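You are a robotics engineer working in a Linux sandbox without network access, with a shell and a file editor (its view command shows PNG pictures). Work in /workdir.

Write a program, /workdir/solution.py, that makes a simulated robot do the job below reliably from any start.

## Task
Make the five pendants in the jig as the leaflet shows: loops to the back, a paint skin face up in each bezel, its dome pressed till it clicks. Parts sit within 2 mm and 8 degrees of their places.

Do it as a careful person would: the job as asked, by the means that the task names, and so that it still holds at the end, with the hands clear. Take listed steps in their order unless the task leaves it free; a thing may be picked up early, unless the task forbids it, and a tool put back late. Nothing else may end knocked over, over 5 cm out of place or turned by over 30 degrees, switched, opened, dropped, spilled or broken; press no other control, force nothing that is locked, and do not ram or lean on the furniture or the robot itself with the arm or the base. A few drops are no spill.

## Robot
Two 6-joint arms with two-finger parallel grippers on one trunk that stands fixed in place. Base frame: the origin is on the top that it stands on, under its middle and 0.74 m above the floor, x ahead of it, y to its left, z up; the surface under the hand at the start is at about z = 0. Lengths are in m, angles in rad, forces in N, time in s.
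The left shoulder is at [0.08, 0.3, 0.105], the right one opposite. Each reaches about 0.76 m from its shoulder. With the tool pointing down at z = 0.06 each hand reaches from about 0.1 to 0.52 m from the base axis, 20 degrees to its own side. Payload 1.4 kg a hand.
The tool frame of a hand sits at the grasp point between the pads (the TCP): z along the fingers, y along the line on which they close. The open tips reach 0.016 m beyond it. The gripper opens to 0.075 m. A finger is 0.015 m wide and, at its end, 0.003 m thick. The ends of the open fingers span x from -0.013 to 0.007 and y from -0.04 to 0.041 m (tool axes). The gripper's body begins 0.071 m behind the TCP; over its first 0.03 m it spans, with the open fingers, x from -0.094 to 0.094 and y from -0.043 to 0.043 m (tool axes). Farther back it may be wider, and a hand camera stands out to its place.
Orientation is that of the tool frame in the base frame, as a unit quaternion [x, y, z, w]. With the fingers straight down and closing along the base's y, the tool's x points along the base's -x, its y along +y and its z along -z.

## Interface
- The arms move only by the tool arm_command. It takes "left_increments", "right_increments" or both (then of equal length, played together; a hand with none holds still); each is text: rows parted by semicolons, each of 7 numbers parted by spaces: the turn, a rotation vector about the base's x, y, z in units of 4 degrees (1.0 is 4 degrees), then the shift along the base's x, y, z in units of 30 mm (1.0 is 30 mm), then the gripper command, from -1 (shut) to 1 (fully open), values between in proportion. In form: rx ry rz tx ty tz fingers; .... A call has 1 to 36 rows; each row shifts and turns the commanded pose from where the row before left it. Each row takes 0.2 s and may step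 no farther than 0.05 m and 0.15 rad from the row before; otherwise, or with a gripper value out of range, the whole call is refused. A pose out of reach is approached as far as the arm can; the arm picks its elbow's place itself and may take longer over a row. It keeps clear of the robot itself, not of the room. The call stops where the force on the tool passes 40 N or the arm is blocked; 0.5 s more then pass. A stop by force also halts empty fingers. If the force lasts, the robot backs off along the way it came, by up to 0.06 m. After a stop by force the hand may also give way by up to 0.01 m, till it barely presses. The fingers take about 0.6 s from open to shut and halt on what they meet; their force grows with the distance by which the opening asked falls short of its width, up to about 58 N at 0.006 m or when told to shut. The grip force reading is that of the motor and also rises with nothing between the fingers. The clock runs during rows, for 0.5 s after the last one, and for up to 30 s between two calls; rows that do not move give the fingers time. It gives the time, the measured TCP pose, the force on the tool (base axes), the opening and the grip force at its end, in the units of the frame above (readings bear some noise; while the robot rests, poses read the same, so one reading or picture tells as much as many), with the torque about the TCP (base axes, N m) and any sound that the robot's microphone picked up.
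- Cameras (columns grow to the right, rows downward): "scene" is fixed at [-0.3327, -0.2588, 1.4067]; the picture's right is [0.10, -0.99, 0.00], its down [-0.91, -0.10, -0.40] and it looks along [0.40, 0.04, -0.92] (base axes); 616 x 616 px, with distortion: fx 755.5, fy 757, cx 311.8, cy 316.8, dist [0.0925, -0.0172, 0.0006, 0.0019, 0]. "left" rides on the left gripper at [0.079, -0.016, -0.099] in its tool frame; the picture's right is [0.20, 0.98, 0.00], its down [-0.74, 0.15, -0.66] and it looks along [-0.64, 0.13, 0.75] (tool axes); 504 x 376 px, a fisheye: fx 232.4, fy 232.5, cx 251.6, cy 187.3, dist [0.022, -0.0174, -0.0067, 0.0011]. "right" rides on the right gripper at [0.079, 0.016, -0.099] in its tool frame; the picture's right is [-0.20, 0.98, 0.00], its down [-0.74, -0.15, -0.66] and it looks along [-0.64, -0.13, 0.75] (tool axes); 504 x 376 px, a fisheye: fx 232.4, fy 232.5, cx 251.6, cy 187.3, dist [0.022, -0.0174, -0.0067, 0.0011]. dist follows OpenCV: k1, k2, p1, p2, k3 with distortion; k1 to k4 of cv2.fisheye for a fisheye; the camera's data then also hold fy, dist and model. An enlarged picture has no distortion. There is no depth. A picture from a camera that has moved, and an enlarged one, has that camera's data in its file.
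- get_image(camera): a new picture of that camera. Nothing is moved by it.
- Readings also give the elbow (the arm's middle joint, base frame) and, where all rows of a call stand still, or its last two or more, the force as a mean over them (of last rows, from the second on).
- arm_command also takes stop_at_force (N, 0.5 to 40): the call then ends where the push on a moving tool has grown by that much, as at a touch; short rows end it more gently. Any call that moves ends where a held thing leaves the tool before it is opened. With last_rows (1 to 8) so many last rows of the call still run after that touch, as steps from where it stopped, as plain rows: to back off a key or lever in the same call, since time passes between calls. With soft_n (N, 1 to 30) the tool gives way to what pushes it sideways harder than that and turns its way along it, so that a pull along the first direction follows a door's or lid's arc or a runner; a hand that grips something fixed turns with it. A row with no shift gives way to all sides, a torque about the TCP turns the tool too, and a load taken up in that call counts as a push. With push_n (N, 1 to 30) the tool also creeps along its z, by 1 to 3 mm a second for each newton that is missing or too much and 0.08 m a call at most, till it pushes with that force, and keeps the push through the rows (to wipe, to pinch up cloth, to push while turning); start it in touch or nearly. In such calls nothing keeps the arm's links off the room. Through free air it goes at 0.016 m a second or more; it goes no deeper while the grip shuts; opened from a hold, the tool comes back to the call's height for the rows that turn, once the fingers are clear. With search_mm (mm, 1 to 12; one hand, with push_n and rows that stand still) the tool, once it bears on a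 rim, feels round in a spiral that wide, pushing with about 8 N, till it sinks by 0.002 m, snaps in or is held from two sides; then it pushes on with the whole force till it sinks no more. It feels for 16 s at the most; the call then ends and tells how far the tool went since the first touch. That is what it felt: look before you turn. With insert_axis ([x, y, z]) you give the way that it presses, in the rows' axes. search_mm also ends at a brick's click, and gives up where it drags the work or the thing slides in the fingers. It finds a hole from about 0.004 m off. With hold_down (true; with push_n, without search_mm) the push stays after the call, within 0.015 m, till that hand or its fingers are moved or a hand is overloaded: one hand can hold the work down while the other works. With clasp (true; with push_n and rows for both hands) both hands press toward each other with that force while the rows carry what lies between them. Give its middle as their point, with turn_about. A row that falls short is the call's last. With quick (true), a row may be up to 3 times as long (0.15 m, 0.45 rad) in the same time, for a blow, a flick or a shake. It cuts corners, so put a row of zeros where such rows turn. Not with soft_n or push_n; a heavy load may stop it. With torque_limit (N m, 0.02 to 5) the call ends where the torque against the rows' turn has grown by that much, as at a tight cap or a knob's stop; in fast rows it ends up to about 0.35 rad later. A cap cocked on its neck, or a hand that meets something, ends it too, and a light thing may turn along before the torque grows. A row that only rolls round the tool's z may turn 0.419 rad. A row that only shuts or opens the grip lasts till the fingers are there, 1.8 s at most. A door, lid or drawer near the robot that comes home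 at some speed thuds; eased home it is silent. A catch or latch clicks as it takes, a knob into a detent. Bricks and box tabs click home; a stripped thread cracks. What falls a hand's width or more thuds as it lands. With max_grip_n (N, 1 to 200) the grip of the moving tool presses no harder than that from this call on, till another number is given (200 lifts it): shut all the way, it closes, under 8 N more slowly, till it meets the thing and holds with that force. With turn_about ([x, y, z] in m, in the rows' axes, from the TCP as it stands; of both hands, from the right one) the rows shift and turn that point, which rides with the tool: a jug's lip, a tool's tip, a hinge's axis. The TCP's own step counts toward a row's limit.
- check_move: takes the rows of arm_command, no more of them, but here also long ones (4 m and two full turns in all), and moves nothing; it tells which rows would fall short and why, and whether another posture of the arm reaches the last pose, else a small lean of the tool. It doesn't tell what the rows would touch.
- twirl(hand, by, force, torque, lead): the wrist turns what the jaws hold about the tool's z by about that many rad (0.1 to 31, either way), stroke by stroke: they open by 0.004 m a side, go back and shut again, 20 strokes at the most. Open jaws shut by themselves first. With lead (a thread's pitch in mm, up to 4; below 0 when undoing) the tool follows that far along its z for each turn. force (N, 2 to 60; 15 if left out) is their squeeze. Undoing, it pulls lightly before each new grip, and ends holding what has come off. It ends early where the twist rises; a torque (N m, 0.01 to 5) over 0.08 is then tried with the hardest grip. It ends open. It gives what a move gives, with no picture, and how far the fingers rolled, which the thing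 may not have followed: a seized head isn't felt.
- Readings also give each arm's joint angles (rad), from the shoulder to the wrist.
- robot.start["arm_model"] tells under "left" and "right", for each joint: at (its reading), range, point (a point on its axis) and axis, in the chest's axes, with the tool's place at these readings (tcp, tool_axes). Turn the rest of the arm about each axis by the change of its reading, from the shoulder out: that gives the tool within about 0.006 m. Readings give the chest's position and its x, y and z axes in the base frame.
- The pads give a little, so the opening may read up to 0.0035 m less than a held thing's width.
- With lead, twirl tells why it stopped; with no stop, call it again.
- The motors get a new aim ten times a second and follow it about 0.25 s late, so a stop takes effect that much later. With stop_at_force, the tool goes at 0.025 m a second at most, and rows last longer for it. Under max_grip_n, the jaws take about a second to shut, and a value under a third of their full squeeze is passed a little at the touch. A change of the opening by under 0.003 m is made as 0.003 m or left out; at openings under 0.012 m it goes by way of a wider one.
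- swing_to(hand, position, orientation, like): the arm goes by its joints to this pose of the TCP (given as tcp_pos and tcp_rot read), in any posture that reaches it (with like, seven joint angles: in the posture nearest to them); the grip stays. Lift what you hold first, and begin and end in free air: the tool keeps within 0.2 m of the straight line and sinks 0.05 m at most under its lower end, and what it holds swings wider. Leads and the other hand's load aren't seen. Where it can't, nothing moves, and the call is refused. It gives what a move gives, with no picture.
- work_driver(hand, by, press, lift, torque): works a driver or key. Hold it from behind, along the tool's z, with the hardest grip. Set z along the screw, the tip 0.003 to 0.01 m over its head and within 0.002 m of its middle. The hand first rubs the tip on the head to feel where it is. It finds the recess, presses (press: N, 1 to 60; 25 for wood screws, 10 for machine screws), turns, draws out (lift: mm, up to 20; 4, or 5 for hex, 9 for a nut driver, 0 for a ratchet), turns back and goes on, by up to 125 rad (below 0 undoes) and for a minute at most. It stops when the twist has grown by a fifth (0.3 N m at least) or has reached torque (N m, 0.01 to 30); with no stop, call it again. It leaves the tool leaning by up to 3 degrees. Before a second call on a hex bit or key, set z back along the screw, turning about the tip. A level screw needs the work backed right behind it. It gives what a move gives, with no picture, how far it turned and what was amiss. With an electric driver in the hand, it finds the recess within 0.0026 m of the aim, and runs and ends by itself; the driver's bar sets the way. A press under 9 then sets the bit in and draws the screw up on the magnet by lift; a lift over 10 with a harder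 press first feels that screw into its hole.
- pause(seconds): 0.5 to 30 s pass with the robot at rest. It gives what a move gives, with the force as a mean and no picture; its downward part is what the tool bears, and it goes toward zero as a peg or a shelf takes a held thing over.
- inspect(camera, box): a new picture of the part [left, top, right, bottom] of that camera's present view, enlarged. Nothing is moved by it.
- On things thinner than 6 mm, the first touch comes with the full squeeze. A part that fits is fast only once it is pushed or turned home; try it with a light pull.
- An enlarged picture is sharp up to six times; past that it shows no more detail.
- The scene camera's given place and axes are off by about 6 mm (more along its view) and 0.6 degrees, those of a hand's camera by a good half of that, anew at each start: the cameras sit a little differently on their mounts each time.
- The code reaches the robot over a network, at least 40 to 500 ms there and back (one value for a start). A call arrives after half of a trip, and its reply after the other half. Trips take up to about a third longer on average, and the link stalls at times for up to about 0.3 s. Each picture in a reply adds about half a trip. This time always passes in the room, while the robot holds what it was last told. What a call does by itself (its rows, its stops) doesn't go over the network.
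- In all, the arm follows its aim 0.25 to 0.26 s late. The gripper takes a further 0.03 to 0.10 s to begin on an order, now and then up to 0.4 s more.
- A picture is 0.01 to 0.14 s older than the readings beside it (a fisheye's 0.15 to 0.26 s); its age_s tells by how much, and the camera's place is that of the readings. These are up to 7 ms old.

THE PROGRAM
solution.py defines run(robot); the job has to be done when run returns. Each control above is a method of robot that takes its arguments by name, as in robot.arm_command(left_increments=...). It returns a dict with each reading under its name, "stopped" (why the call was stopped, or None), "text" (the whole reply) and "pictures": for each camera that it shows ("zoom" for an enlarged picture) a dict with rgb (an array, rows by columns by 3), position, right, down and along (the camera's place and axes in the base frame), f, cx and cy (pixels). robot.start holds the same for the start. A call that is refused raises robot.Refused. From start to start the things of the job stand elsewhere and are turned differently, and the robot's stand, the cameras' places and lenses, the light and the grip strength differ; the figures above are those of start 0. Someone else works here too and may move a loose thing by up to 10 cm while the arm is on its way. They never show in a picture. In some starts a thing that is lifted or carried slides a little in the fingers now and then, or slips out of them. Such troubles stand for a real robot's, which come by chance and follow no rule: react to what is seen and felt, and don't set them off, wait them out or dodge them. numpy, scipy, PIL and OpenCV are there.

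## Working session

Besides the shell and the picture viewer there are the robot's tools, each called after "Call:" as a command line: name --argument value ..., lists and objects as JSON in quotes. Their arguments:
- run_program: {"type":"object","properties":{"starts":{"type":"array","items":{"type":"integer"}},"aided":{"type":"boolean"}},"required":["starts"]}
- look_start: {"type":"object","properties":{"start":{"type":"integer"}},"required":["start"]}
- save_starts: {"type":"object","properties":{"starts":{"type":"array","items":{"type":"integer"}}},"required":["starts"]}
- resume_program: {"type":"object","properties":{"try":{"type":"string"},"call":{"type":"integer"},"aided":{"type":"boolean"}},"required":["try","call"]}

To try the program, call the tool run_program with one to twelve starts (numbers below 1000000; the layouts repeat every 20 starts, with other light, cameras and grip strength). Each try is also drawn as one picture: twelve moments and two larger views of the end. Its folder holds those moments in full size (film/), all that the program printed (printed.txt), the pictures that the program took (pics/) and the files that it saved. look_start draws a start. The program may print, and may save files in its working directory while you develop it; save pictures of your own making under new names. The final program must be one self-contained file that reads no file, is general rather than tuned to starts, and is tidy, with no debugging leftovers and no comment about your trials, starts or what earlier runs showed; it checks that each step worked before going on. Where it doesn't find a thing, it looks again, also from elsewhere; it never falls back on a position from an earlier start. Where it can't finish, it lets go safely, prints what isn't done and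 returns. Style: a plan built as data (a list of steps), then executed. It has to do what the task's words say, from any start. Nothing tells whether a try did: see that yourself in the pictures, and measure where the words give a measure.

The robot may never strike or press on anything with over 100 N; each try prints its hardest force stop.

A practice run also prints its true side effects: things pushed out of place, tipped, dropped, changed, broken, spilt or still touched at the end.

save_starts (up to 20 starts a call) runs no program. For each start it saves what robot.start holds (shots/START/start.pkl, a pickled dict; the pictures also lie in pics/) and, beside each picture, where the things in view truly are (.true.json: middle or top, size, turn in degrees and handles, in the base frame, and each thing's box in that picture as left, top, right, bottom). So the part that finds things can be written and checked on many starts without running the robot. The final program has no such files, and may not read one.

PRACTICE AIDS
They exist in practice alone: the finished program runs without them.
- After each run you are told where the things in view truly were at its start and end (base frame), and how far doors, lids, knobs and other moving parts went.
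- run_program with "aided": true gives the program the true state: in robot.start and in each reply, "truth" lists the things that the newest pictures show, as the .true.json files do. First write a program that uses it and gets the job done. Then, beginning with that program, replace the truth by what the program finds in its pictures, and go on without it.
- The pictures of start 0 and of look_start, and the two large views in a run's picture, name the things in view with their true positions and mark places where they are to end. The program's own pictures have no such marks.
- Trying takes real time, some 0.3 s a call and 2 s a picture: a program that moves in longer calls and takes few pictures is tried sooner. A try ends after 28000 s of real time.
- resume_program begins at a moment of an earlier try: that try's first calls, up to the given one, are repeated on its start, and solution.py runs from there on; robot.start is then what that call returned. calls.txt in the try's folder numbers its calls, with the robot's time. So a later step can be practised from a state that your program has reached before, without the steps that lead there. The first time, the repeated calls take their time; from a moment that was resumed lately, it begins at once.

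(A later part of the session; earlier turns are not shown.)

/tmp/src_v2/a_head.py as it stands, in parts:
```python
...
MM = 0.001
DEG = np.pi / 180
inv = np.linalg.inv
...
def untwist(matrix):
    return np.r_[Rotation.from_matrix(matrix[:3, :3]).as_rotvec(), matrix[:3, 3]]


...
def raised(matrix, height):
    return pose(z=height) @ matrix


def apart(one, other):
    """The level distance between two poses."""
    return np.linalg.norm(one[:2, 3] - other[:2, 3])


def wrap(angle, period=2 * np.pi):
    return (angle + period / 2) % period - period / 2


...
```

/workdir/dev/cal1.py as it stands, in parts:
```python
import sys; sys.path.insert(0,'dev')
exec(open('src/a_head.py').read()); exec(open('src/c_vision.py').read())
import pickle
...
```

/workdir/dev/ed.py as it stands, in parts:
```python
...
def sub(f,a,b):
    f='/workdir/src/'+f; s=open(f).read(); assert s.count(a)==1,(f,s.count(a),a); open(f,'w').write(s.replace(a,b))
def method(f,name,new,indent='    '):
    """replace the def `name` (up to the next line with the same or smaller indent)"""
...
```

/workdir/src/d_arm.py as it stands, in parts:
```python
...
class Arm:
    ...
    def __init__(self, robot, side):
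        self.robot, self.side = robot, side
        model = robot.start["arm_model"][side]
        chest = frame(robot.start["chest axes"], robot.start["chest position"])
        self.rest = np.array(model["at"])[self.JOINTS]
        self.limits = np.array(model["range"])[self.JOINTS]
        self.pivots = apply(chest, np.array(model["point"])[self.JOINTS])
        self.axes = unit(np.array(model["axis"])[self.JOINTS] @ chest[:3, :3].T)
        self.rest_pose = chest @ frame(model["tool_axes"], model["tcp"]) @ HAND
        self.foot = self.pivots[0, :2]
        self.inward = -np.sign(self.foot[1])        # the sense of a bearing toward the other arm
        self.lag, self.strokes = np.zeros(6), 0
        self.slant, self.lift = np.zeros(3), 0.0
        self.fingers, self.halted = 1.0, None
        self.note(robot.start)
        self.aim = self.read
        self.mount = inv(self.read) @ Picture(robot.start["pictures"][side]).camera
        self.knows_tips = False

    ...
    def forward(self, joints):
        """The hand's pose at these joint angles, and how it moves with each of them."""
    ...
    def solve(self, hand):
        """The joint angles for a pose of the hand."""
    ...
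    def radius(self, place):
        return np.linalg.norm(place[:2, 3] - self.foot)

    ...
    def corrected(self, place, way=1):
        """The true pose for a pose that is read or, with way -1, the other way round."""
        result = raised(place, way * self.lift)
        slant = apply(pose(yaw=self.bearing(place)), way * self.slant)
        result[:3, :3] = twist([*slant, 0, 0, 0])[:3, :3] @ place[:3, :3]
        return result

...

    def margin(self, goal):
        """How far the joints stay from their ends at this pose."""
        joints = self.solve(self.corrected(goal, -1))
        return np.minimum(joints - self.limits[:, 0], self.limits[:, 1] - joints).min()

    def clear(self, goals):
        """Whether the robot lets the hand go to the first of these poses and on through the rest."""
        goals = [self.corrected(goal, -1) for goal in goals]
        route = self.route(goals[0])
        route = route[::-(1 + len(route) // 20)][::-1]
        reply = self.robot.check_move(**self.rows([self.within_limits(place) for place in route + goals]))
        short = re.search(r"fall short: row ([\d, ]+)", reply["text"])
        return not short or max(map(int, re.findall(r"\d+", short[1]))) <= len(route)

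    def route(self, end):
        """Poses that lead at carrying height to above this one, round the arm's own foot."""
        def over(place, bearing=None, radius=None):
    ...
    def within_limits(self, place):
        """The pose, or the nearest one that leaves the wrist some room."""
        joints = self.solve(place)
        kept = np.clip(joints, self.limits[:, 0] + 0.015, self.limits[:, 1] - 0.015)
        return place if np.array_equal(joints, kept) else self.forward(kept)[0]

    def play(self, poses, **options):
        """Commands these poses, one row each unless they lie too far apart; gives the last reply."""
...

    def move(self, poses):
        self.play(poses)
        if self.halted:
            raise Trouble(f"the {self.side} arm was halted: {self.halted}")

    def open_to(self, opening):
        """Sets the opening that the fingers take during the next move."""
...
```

```bash
cd /workdir && kill -- -$(cat /tmp/bash_jobs.1000/25a2b60a7f89/pid); sleep 1; for s in 12 13; do mv /tmp/T_019_start$s.tmp /tmp/T_019_start$s.txt; done; python3 dev/digest.py 019 2>&1 | cut -c1-115 | grep -v "== search\|noticed\|nowhere" | awk '{k=$0; sub(/^ *[0-9]+ /,"",k); if(k!=p) print; p=k}' | head -120; ls runs/019_start11 runs/019_start11/film
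```

```text
##### 019_start11 lowers 173
   23 locate ro-bezel True 0.73/209 x3 [ 0.2 -0.3 0.1 | 0.09 0.11 -0.24] pick
   26 PRINT To seat the silver round bezel: DROPPED at 0.87.
   128 fit JIG 0.62/140 [ 0.6 -0.8 0.0 | -0.06 0.11 -0.07] view_nest
   140 fit JIG 0.55/141 [ 0.2 -0.0 0.0 | -0.21 0.53 -0.12] view_nest
   140 PRINT To seat the silver round bezel: the right hand cannot make out the nest.
   145 fit JIG 0.57/143 [ 0.3 -0.0 -0.0 | -0.20 0.52 -0.19] view_nest
   145 locate ro-bezel True 0.86/233 x3 [ 0.3 0.0 -5.5 | 4.00 -1.88 4.21] is_seated
   145 -> False [ 0.3 0.0 -4.4 | 1.98 13.62 4.21]
   185 PRINT To seat the pink round skin: DROPPED at 0.87.
   222 PRINT To seat the purple square skin: DROPPED at 0.67.
   283 locate ro-skin False 0.81/108 x28 [ -4.6 1.2 -0.2 | -14.69 -3.38 0.05] is_seated
   283 -> False [ 0.0 0.0 0.2 | 14.58 2.94 -0.00]
   283 == tuck pink round skin 
   296 locate ro-skin False 0.77/106 x28 [ 6.2 5.1 -0.3 | -15.34 -2.86 2.14] is_seated
   296 -> False [ 0.1 0.2 3.8 | 14.48 3.94 -0.04]
   296 == tuck pink round skin 
   308 locate ro-bezel True 0.67/232 x2 [ 0.1 -0.0 -0.1 | -0.01 -0.01 0.01] look_at_nest
   310 locate ro-bezel True 0.65/232 x2 [ 0.0 -0.1 -0.2 | -0.00 -0.00 -0.02] look_at_nest
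   314 locate ro-skin False 0.70/103 x28 [ 5.6 8.3 -0.1 | -13.60 -3.20 5.64] is_seated
   314 -> False [ -0.2 0.2 5.5 | 14.04 4.23 -0.07]
   323 PRINT To seat the pink round skin: no arm can bring the pink round skin to its place.
   336 PRINT To seat the purple square skin: no arm can bring the purple square skin to its place.
   430 locate ro-skin True 0.95/98 x22 [ -5.0 19.5 -1.1 | -0.21 -0.05 3.71] is_seated
   430 -> False [ -6.7 19.2 8.4 | 25.60 14.13 3.59]
   443 locate ro-skin True 0.91/105 x3 [-16.3 -5.3 -0.0 | -1.15 0.97 0.85] sight
   447 locate ro-skin True 0.67/92 x2 [ 0.8 0.6 -0.0 | 0.44 0.45 -0.05] sight
   449 locate ro-skin True 0.98/92 x3 [ 11.1 0.1 -0.0 | 0.03 0.34 0.07] sight
   451 within [ -0.8 1.9 0.3 | -4.14 -1.54 -1.82] False (5 misses) pick right pink round skin 
   453 locate ro-skin True 0.89/79 x3 [ 7.6 1.8 0.0 | 1.40 -9.48 -1.54] sight
   567 PRINT To seat the purple square skin: no arm can bring the purple square skin to its place.
   657 locate sq-bezel True 0.64/212 x2 [ -0.0 0.0 0.9 | 0.28 0.49 0.00] look_at_nest
   659 locate sq-bezel True 0.67/206 x2 [ 0.0 0.0 -0.0 | -0.03 0.10 -0.00] look_at_nest
   663 locate sq-bezel True 0.66/205 x2 [ -0.0 0.0 -0.1 | 0.03 -0.03 -0.01] look_at_nest
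   669 locate sq-bezel True 0.65/197 x2 [ 0.0 -0.0 0.1 | 0.05 -0.02 0.01] look_at_nest
   671 locate sq-bezel True 0.62/168 x15 [ -0.0 -0.0 -0.1 | -0.00 -0.03 0.01] look_at_nest
   673 locate sq-bezel True 0.57/157 x15 [ -0.1 -0.0 -0.2 | -0.05 -0.04 0.01] look_at_nest
   674 play {'stop_at_force': 28} w 0.0 F [-0.7, -0.6, 1.2] z 39.1 stopped in row 9 (right hand): the force on the 
   675 PRINT To press the clear square dome: the clear square dome did not click.
   725 locate ov-dome True 1.00/62 x1 [ 1.8 -0.5 0.3 | -0.07 0.61 -1.54] pick
   728 PRINT To seat the clear oval dome: DROPPED at 0.57.
   773 locate sq-bezel True 0.70/166 x15 [ -5.7 0.6 -1.3 | -0.08 0.14 0.03] look_at_nest
   774 play {'stop_at_force': 36} w 0.0 F [-1.0, 0.1, 3.9] z 39.5 stopped in row 14 (right hand): the force on the 
   775 PRINT To press the clear square dome: the clear square dome did not click.
   811 == tuck clear square dome 
   816 locate sq-bezel True 0.74/246 x15 [ 6.1 -1.6 -0.2 | 0.79 0.01 0.59] look_at_nest
   830 locate sq-bezel True 0.67/166 x2 [ 0.0 0.2 -0.4 | -0.08 -0.03 -0.05] look_at_nest
   831 play {'stop_at_force': 36} w 0.0 F [-0.2, 0.5, 3.6] z 36.5 stopped in row 15 (right hand): the force on the 
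   832 PRINT To press the clear square dome: the clear square dome did not click.
   833 == tuck clear square dome 
   857 play {'stop_at_force': 36} w 0.0 F [0.0, -1.9, 3.9] z 37.0 stopped in row 15 (right hand): the force on the 
   858 PRINT To press the clear square dome: the clear square dome did not click.
   859 == tuck clear square dome 
   900 PRINT Not done: seat the purple square skin.
   900 PRINT Not done: seat the clear square dome.
   900 PRINT Not done: press the clear square dome.
   900 PRINT Not done: check the gold square bezel.
##### 019_start12 lowers 112
   26 locate ro-bezel True 0.78/204 x3 [ 0.2 -0.3 -0.2 | 0.08 0.03 -0.27] pick
   29 PRINT To seat the silver round bezel: DROPPED at 0.34.
   47 PRINT To seat the gold round bezel: DROPPED at 0.13.
   115 PRINT To seat the copper oval bezel: DROPPED at 0.36.
   217 locate ov-bezel True 0.94/235 x3 [-10.2 -2.0 0.6 | -0.41 0.49 4.84] sight
   573 PRINT To seat the pink round skin: DROPPED at 0.70.
   593 fit JIG 0.65/136 [ -0.0 0.1 -0.1 | 0.18 -0.16 -0.12] view_nest
   600 locate sq-skin True 0.95/126 x3 [ 3.3 13.5 -25.8 | 16.47 -12.39 -4.06] sight
   616 within [ -0.4 0.2 -0.1 | -1.41 -1.34 2.28] False (5 misses) pick right purple square skin 
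   624 PRINT To seat the purple square skin: the right hand does not settle where it should.
   645 locate ov-bezel True 0.67/84 x2 [ -0.1 0.1 0.2 | 0.39 0.15 -0.00] look_at_nest
   656 locate ov-bezel True 0.67/191 x2 [ -0.1 0.0 1.0 | -0.05 0.45 -0.03] look_at_nest
   656 -> False [ -4.4 1.0 -0.4 | 1.36 -0.11 0.08]
   656 == tuck green oval skin 
   661 locate ov-bezel True 0.84/81 x13 [-21.6 -1.5 -8.3 | 0.79 -3.77 -3.74] look_at_nest
   665 fit JIG 0.62/140 [ -0.1 0.1 0.2 | -0.45 -0.04 -0.42] view_nest
   665 locate ov-bezel True 0.65/82 x2 [ 0.0 0.1 1.9 | -0.40 0.31 -0.04] look_at_nest
   667 locate ov-bezel True 0.65/82 x2 [ 0.1 0.0 1.0 | -0.11 -0.04 -0.01] look_at_nest
   671 -> False [ 18.8 1.0 5.0 | 1.45 3.16 3.15]
   671 == tuck green oval skin 
   677 locate ov-bezel False 0.65/115 x15 [-11.1 24.0 8.2 | -4.41 -3.17 -2.85] look_at_nest
   677 PRINT To seat the green oval skin: the copper oval bezel cannot be made out in its nest.
   715 PRINT To seat the pink round skin: no arm can bring the pink round skin to its place.
   731 within [ -0.2 0.3 -0.3 | -0.33 -0.70 2.42] False (5 misses) pick right purple square skin 
   739 PRINT To seat the purple square skin: the right hand does not settle where it should.
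   745 locate ov-bezel True 0.67/87 x2 [ -0.0 -0.0 -1.6 | 0.51 -0.23 -0.02] look_at_nest
   745 locate ov-skin True 0.66/109 x2 [ -2.5 -4.6 -14.5 | 1.48 1.57 -0.89] is_seated
   745 -> False [ 19.4 -0.4 -8.6 | 2.03 5.99 1.34]
   745 == tuck green oval skin 
   752 locate ov-bezel True 0.57/88 x15 [ 0.0 0.0 0.6 | 0.07 0.04 0.03] look_at_nest
   754 locate ov-bezel True 0.64/87 x2 [ 0.0 -0.0 -0.0 | -0.03 0.00 0.01] look_at_nest
   756 locate ov-bezel True 0.60/88 x15 [ 0.0 -0.0 0.7 | -0.07 0.04 0.03] look_at_nest
   760 -> False [ 17.5 2.8 3.3 | 1.47 2.29 3.82]
   760 == tuck green oval skin 
   766 locate ov-bezel True 0.71/63 x15 [ -2.3 -16.2 18.1 | -1.50 1.26 -5.27] look_at_nest
   771 locate ov-bezel True 0.72/79 x15 [ 1.2 1.3 -1.0 | 0.14 -0.09 1.01] look_at_nest
   775 -> False [ 23.2 12.3 -6.8 | -0.69 4.41 2.93]
   788 PRINT To seat the green oval skin: no arm can bring the green oval skin to its place.
   883 within [ -0.1 0.0 -0.1 | -0.53 -0.28 2.37] False (5 misses) pick right purple square skin 
   891 PRINT To seat the purple square skin: the right hand does not settle where it should.
##### 019_start13 lowers 68
   22 locate ro-bezel True 0.77/209 x3 [ 0.2 -0.5 0.1 | 0.10 0.26 -0.43] pick
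   124 PRINT To seat the copper oval bezel: DROPPED at 0.55.
   132 locate ov-bezel True 0.92/235 x3 [-10.8 3.8 0.4 | 0.35 -0.94 4.68] sight
   189 PRINT To seat the purple square skin: DROPPED at 1.00.
   190 PRINT To seat the orange square skin: no arm can bring the orange square skin to its place.
   206 PRINT To seat the green oval skin: DROPPED at 1.00.
   222 PRINT To seat the blue round skin: DROPPED at 0.73.
   296 locate ov-bezel True 0.71/101 x15 [-15.8 18.9 -2.7 | -1.38 -2.94 -4.17] look_at_nest
   296 -> False [ 16.2 -17.7 -7.4 | 1.06 2.66 3.65]
   296 == tuck green oval skin 
   301 locate ov-bezel True 0.97/33 x13 [-23.1 -2.6 -21.9 | 3.52 5.95 -5.88] look_at_nest
   303 fit JIG 0.65/120 [ -0.1 0.1 0.0 | -0.11 0.93 -0.09] view_nest
   313 locate ov-skin True 0.97/104 x4 [ 11.3 -2.6 8.2 | -0.64 2.69 16.63] is_seated
   313 -> False [ 52.6 -17.6 10.7 | -3.10 -9.79 13.20]
   313 == tuck green oval skin 
   319 locate ov-bezel True 0.73/111 x15 [ 32.4 -17.4 12.2 | -4.72 0.65 -1.63] look_at_nest
   323 locate ov-bezel True 0.67/114 x2 [ 0.0 -0.1 0.2 | -0.76 -0.02 0.04] look_at_nest
   325 locate ov-bezel True 0.65/112 x2 [ 0.0 -0.0 0.3 | 0.09 0.04 0.04] look_at_nest
   329 locate ov-bezel True 0.67/135 x2 [ -0.1 0.1 -0.1 | 0.71 0.01 -0.00] look_at_nest
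   329 locate ov-skin True 0.64/112 x2 [ -2.6 5.2 19.9 | -7.20 0.68 1.06] is_seated
   329 -> False [ 6.1 4.1 16.0 | -1.14 3.92 1.66]
runs/019_start11:
calls.txt
film
film.png
pics
printed.txt
rec.pkl
solution.py

runs/019_start11/film:
00_0s.png
01_60s.png
02_107s.png
03_184s.png
04_268s.png
05_425s.png
06_599s.png
07_872s.png
08_1025s.png
09_1272s.png
10_1491s.png
11_1810s.png
```

```bash
cd /workdir/dev && cat v.py w.py crop.py | head -70; export OMP_NUM_THREADS=1; python3 v.py 019_start11 283,296,314,430,657,673,773,816 4 0.6; cp a.png b.png; python3 v.py 019_start12 593,600,612,645,656,677,745,775 4 0.6
```

```text
"""v.py RUN i,j,.. [cols scale]: pictures of these calls with the best fits saved by replay.py"""
from lib import *
run=sys.argv[1]; idx=[int(x) for x in sys.argv[2].split(',')]; cols=int(sys.argv[3]) if sys.argv[3:] else 4; scale=float(sys.argv[4]) if sys.argv[4:] else .75
R=pickle.load(open(glob.glob(f'/workdir/runs/{run}*')[0]+'/rec.pkl','rb')); TR=pickle.load(open(f'/tmp/tr_{run}.pkl','rb')) if os.path.exists(f'/tmp/tr_{run}.pkl') else []
S={'ro':ROUND,'ov':OVAL,'sq':SQUARE}; ims=[]
for i in idx:
    d=dict(list(R['log'][i][2]['pictures'].values())[0]); d['rgb']=cv2.imdecode(d['rgb'],1); p=Picture(d); im=d['rgb'].copy(); best={}
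    for t in TR:
        if t['i']==i and t['name'][2]=='-' and t['support']>best.get(t['name'],{'support':0})['support']+.04: best[t['name']]=t
    for t in TR:
        if t['i']==i and t.get('chosen'): best[t['name']]=t
    for n,t in enumerate(best.values()):
        p.camera=t['camera']; p.hidden=np.frombuffer(zlib.decompress(t['hidden']),np.uint8).reshape(p.hidden.shape)
        if 'raw' not in sys.argv:
          for u in seen_edges(p,part_model(t['name'][3:],S[t['name'][:2]]),t['pose'])[1]: cv2.circle(im,tuple((u+.5).astype(int).tolist()),1,[(0,255,255),(255,0,0),(0,255,0)][n%3],-1)
    ims.append((str(i),im))
sheet(ims,'/workdir/dev/a.png',cols,scale)
"""w.py RUN:i,j .. cols scale: chosen fits; green = agreeing points, red = not"""
from lib import *
ims=[]; args=[a for a in sys.argv[1:] if ':' in a]; rest=[a for a in sys.argv[1:] if ':' not in a]
for a in args:
    run,idx=a.split(':'); R=raw(run); TR=fits(run)
    for i in map(int,idx.split(',')):
        T=[t for t in TR if t['i']==i and t['name'][2]=='-']; p=picture_of(R,i); im=cv2.resize(p.rgb.astype(np.uint8),None,fx=2,fy=2,interpolation=cv2.INTER_CUBIC); best={}
        for t in T:
            if t['name'] not in best or t.get('chosen'): best[t['name']]=t
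        allp=[]
        for t in best.values():
            p=picture_of(R,i,t); pts,px,n,s=seen_edges(p,part_model(t['name'][3:],SH[t['name'][:2]]),t['pose'])
            if not len(px): continue
            fin=max(.5,.08*MM/p.pixel_size(t['pose'][:3,3])); o,st=edge_steps(p,px,n,s,2.5*fin+2); ok=((abs(o)<2.5*fin)&(st>np.maximum(.4*st[:,:1],p.faint))).any(1); allp.append(px)
            for u,k in zip(px,ok): cv2.circle(im,tuple(((u+.5)*2).astype(int).tolist()),1,(0,255,0) if k else (255,0,0),-1)
        if allp:
            a=np.vstack(allp)*2; c=(a.min(0)+a.max(0))/2; h=int(np.ptp(a,axis=0).max()*.65); im=cv2.getRectSubPix(im,(2*h,2*h),tuple(c.tolist()))
        ims.append((f'{run[-7:]} {i}',cv2.resize(im,(600,600),interpolation=cv2.INTER_AREA if im.shape[0]>600 else cv2.INTER_CUBIC)))
sheet(ims,'/workdir/dev/a.png',int(rest[0]),float(rest[1]))
"""crop.py RUN:i,j RUN:k ... : central crops of pictures"""
from lib import *
ims=[]; args=[a for a in sys.argv[1:] if ':' in a]; rest=[a for a in sys.argv[1:] if ':' not in a]
for a in args:
    run,idx=a.split(':'); R=raw(run)
    for i in map(int,idx.split(',')):
        im=cv2.imdecode(list(R['log'][i][2]['pictures'].values())[0]['rgb'],1); h=im.shape[0]; k=int(h*float(rest[2]) if rest[2:] else h*.2)
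        ims.append((f'{run[-6:]} {i}',cv2.resize(im[k:h-k,k:h-k],(504,504),interpolation=cv2.INTER_CUBIC)))
sheet(ims,'/workdir/dev/a.png',int(rest[0]),float(rest[1]))
```

View /workdir/dev/b.png

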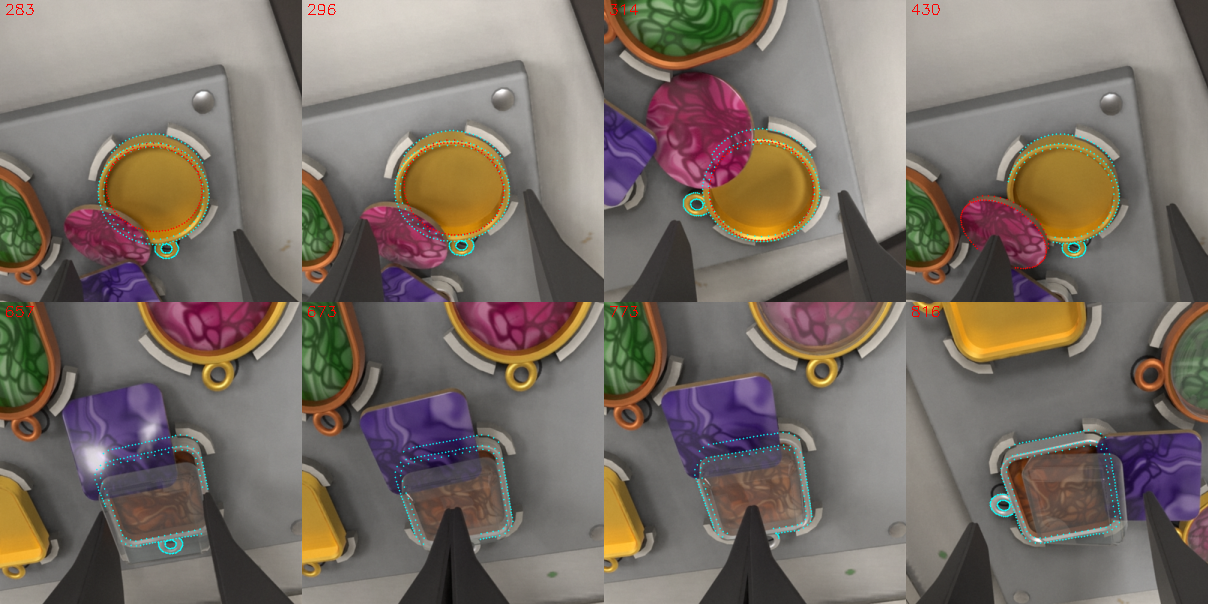

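View /workdir/dev/a.png

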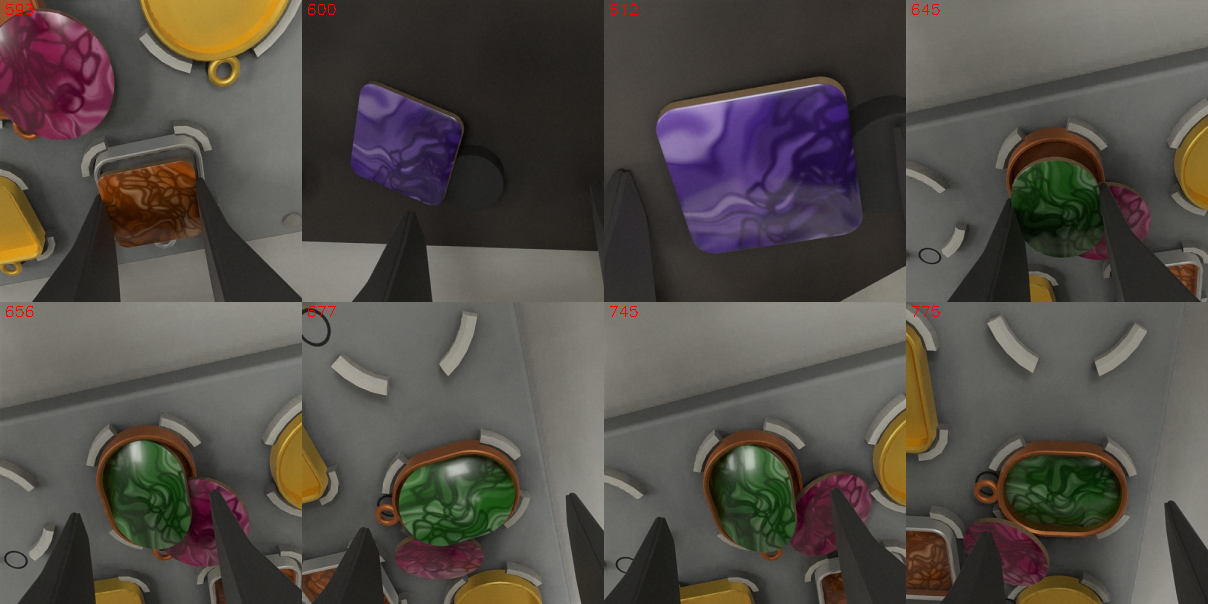

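```bash
cd /workdir && grep -l "held thing left" runs/0{16,17,18,19,20}*/printed.txt; for r in 018_start0 018_start2 018_start6 018_start8 020_start10; do f=/tmp/T_$r.txt; [ -f $f ] && grep -B4 -A3 "play.*held thing" $f | cut -c1-190; done; grep -h "noticed\|== search" /tmp/T_018_start*.txt | grep -A1 search
```

```text
runs/018_start2/printed.txt
runs/018_start6/printed.txt
runs/020_start10/printed.txt
216    fit JIG 0.90/139 [  0.3   0.1   0.1 |  -0.51   0.16  -0.35] view_nest
216    locate sq-bezel True 0.83/98 x1 [  0.2   0.0   0.1 |   0.02  -0.03  -0.03] look_at_nest
216    fit sq-skin 0.96/78 [ -0.1  -0.0   0.0 |  -0.00  -0.02  -0.02] follow
216 within [ -0.6  -0.2  -0.2 |   1.56   0.13  -0.59] False
217 play {} w 21.0 F [1.4, 0.2, -0.3] z 51.0 stopped in row 4 (left hand): the held thing left the tool; the comman 
217 PRINT To seat the purple square skin: the left arm was halted: stopped in row 4 (left hand): the held thing left the tool; the commanded pose is now the measured one.
219 == approach left green oval skin [  0.0   0.0   0.0 |   0.00   0.00   0.60]
221 lower l [185.2 561.9  46. ] [ -0.0   0.0   0.2 |  -1.79  -0.23   0.67] lag [-1  8 10 -7  8 -4]
290 within [ -0.0  -0.1  -0.0 |   0.78   0.34  -0.18] True
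291 play {'max_grip_n': 15} w 32.5 F [0.1, -0.1, -0.2] z 16.4  
293    locate sq-dome True 0.93/75 x1 [  0.2  -0.6   0.2 |  -0.04  -0.09   0.66] pick
293 == put clear square dome
294 play {} w 12.0 F [-1.0, -1.1, -1.2] z 60.8 stopped in row 4 (right hand): the held thing left the tool; the comma 
294 PRINT To seat the clear square dome: the right arm was halted: stopped in row 4 (right hand): the held thing left the tool; the commanded pose is now the measured one.
296 == approach right clear round dome [  0.0   0.0   0.0 |   0.00   0.00   4.00]
298 lower r [ 199.7 -500.2   46. ] [  0.3  -0.0  -0.1 |  -0.64   1.11   0.28] lag [ 1 10  8 -3 10  0]
72 within [  0.0  -0.2   0.2 |   0.07  -0.42   0.78] True
73 play {'max_grip_n': 15} w 37.6 F [0.0, 0.3, 2.0] z 15.7  
75    locate sq-bezel True 0.88/199 x1 [  0.3   0.5   0.3 |  -0.01   0.17  -0.47] pick
75 == put silver square bezel
76 play {} w 16.7 F [-1.0, 0.0, 0.7] z 59.2 stopped in row 5 (right hand): the held thing left the tool; the comma 
76 PRINT To seat the silver square bezel: the right arm was halted: stopped in row 5 (right hand): the held thing left the tool; the commanded pose is now the measured one.
77 == approach right gold square bezel [  0.0   0.0   0.0 |   0.00   0.00   4.50]
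79 lower r [167.8 133.   46. ] [ -0.1  -0.1   0.1 |   0.39  -0.63  -3.77] lag [-5  8  0  0  8 -3]
441 == search clear square dome
444    noticed clear square dome [ 222. -434.   15.] -105
```

```bash
cd /workdir && mkdir -p keep/020 && cp src/*.py keep/020/ && cat dev/ed.py && cd dev && python3 - <<'E'
from ed import *
# ---------------- arm
method('d_arm.py','margin','''    def margin(self, goal):
        """How far the joints stay from their ends at this pose; below zero where it is out of reach."""
        goal = self.corrected(goal, -1)
        joints = self.solve(goal)
        if not np.allclose(self.forward(joints)[0], goal, atol=1e-3):
            return -1.0
        return np.minimum(joints - self.limits[:, 0], self.limits[:, 1] - joints).min()

    def spans(self, goal):
        """Whether the joints let the hand come down onto a pose, and it has not failed to get there."""
        return (self.radius(goal) < 0.55
                and not any(apart(goal, other) < 20 * MM and turn_between(goal, other) < 5 * DEG
                            for other in self.failed)
                and all(self.margin(raised(goal, height * MM)) > least
                        for height, least in ((50, 0.0), (25, 0.05), (0, 0.09))))
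''')
sub('d_arm.py','''        self.fingers, self.halted = 1.0, None
''','''        self.fingers, self.halted = 1.0, None
        self.failed = []        # poses on the way to which the arm fell short
''')
sub('d_arm.py','''        kept = np.clip(joints, self.limits[:, 0] + 0.015, self.limits[:, 1] - 0.015)
        return place if np.array_equal(joints, kept) else self.forward(kept)[0]
''','''        return self.forward(np.clip(joints, self.limits[:, 0] + 0.015, self.limits[:, 1] - 0.015))[0]
''')
sub('d_arm.py','''    def move(self, poses):
        self.play(poses)
        if self.halted:
''','''    def move(self, poses):
        self.play(poses)
        if self.halted == "out of reach":
            self.failed.append(self.corrected(poses[-1]))
        if self.halted:
''')
sub('a_head.py','''def wrap(angle''','''def turn_between(one, other):
    return np.linalg.norm(untwist(inv(one) @ other)[:3])


def wrap(angle''')
E
grep -n "leans" ../src/*.py
```

```text
import re
def sub(f,a,b):
    f='/workdir/src/'+f; s=open(f).read(); assert s.count(a)==1,(f,s.count(a),a); open(f,'w').write(s.replace(a,b))
def method(f,name,new,indent='    '):
    """replace the def `name` (up to the next line with the same or smaller indent)"""
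    f='/workdir/src/'+f; s=open(f).read()
    m=re.findall(r'^%sdef %s\(.*?(?=^\n*(?:%s\S|\S)|\Z)'%(indent,name,indent),s,re.S|re.M) if False else None
    L=s.split('\n'); at=[i for i,l in enumerate(L) if l.startswith(f'{indent}def {name}(')]; assert len(at)==1,(name,at)
    i=at[0]; j=i+1
    while j<len(L) and (not L[j].strip() or L[j].startswith(indent+' ')): j+=1
    while not L[j-1].strip(): j-=1
    new=new.strip('\n').split('\n') if new.strip() else []
    if not new: j+=1
    open(f,'w').write('\n'.join(L[:i]+new+L[j:]))
../src/e_bench.py:12:def leans(*sizes):
../src/e_bench.py:13:    """No lean, then leans of these many degrees toward six sides."""
../src/e_bench.py:281:        for lean in leans(3, 6):
../src/e_bench.py:328:            for lean, guess in product(leans(11, 23), [last] + [levelled(last, z) for z in levels]):
../src/f_work.py:198:    def way(self, part, start, end, leans):
../src/f_work.py:221:                   for arm, lean, first, second in product(self.arms, leans, turns, turns)
../src/f_work.py:236:        for leans, turn, (board, post) in product(((0,), slight, (-18, 16, 22, 28)), (0, 75, -75), empty):
../src/f_work.py:239:                if way := self.way(part, part.place, board.place @ post, leans):
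```

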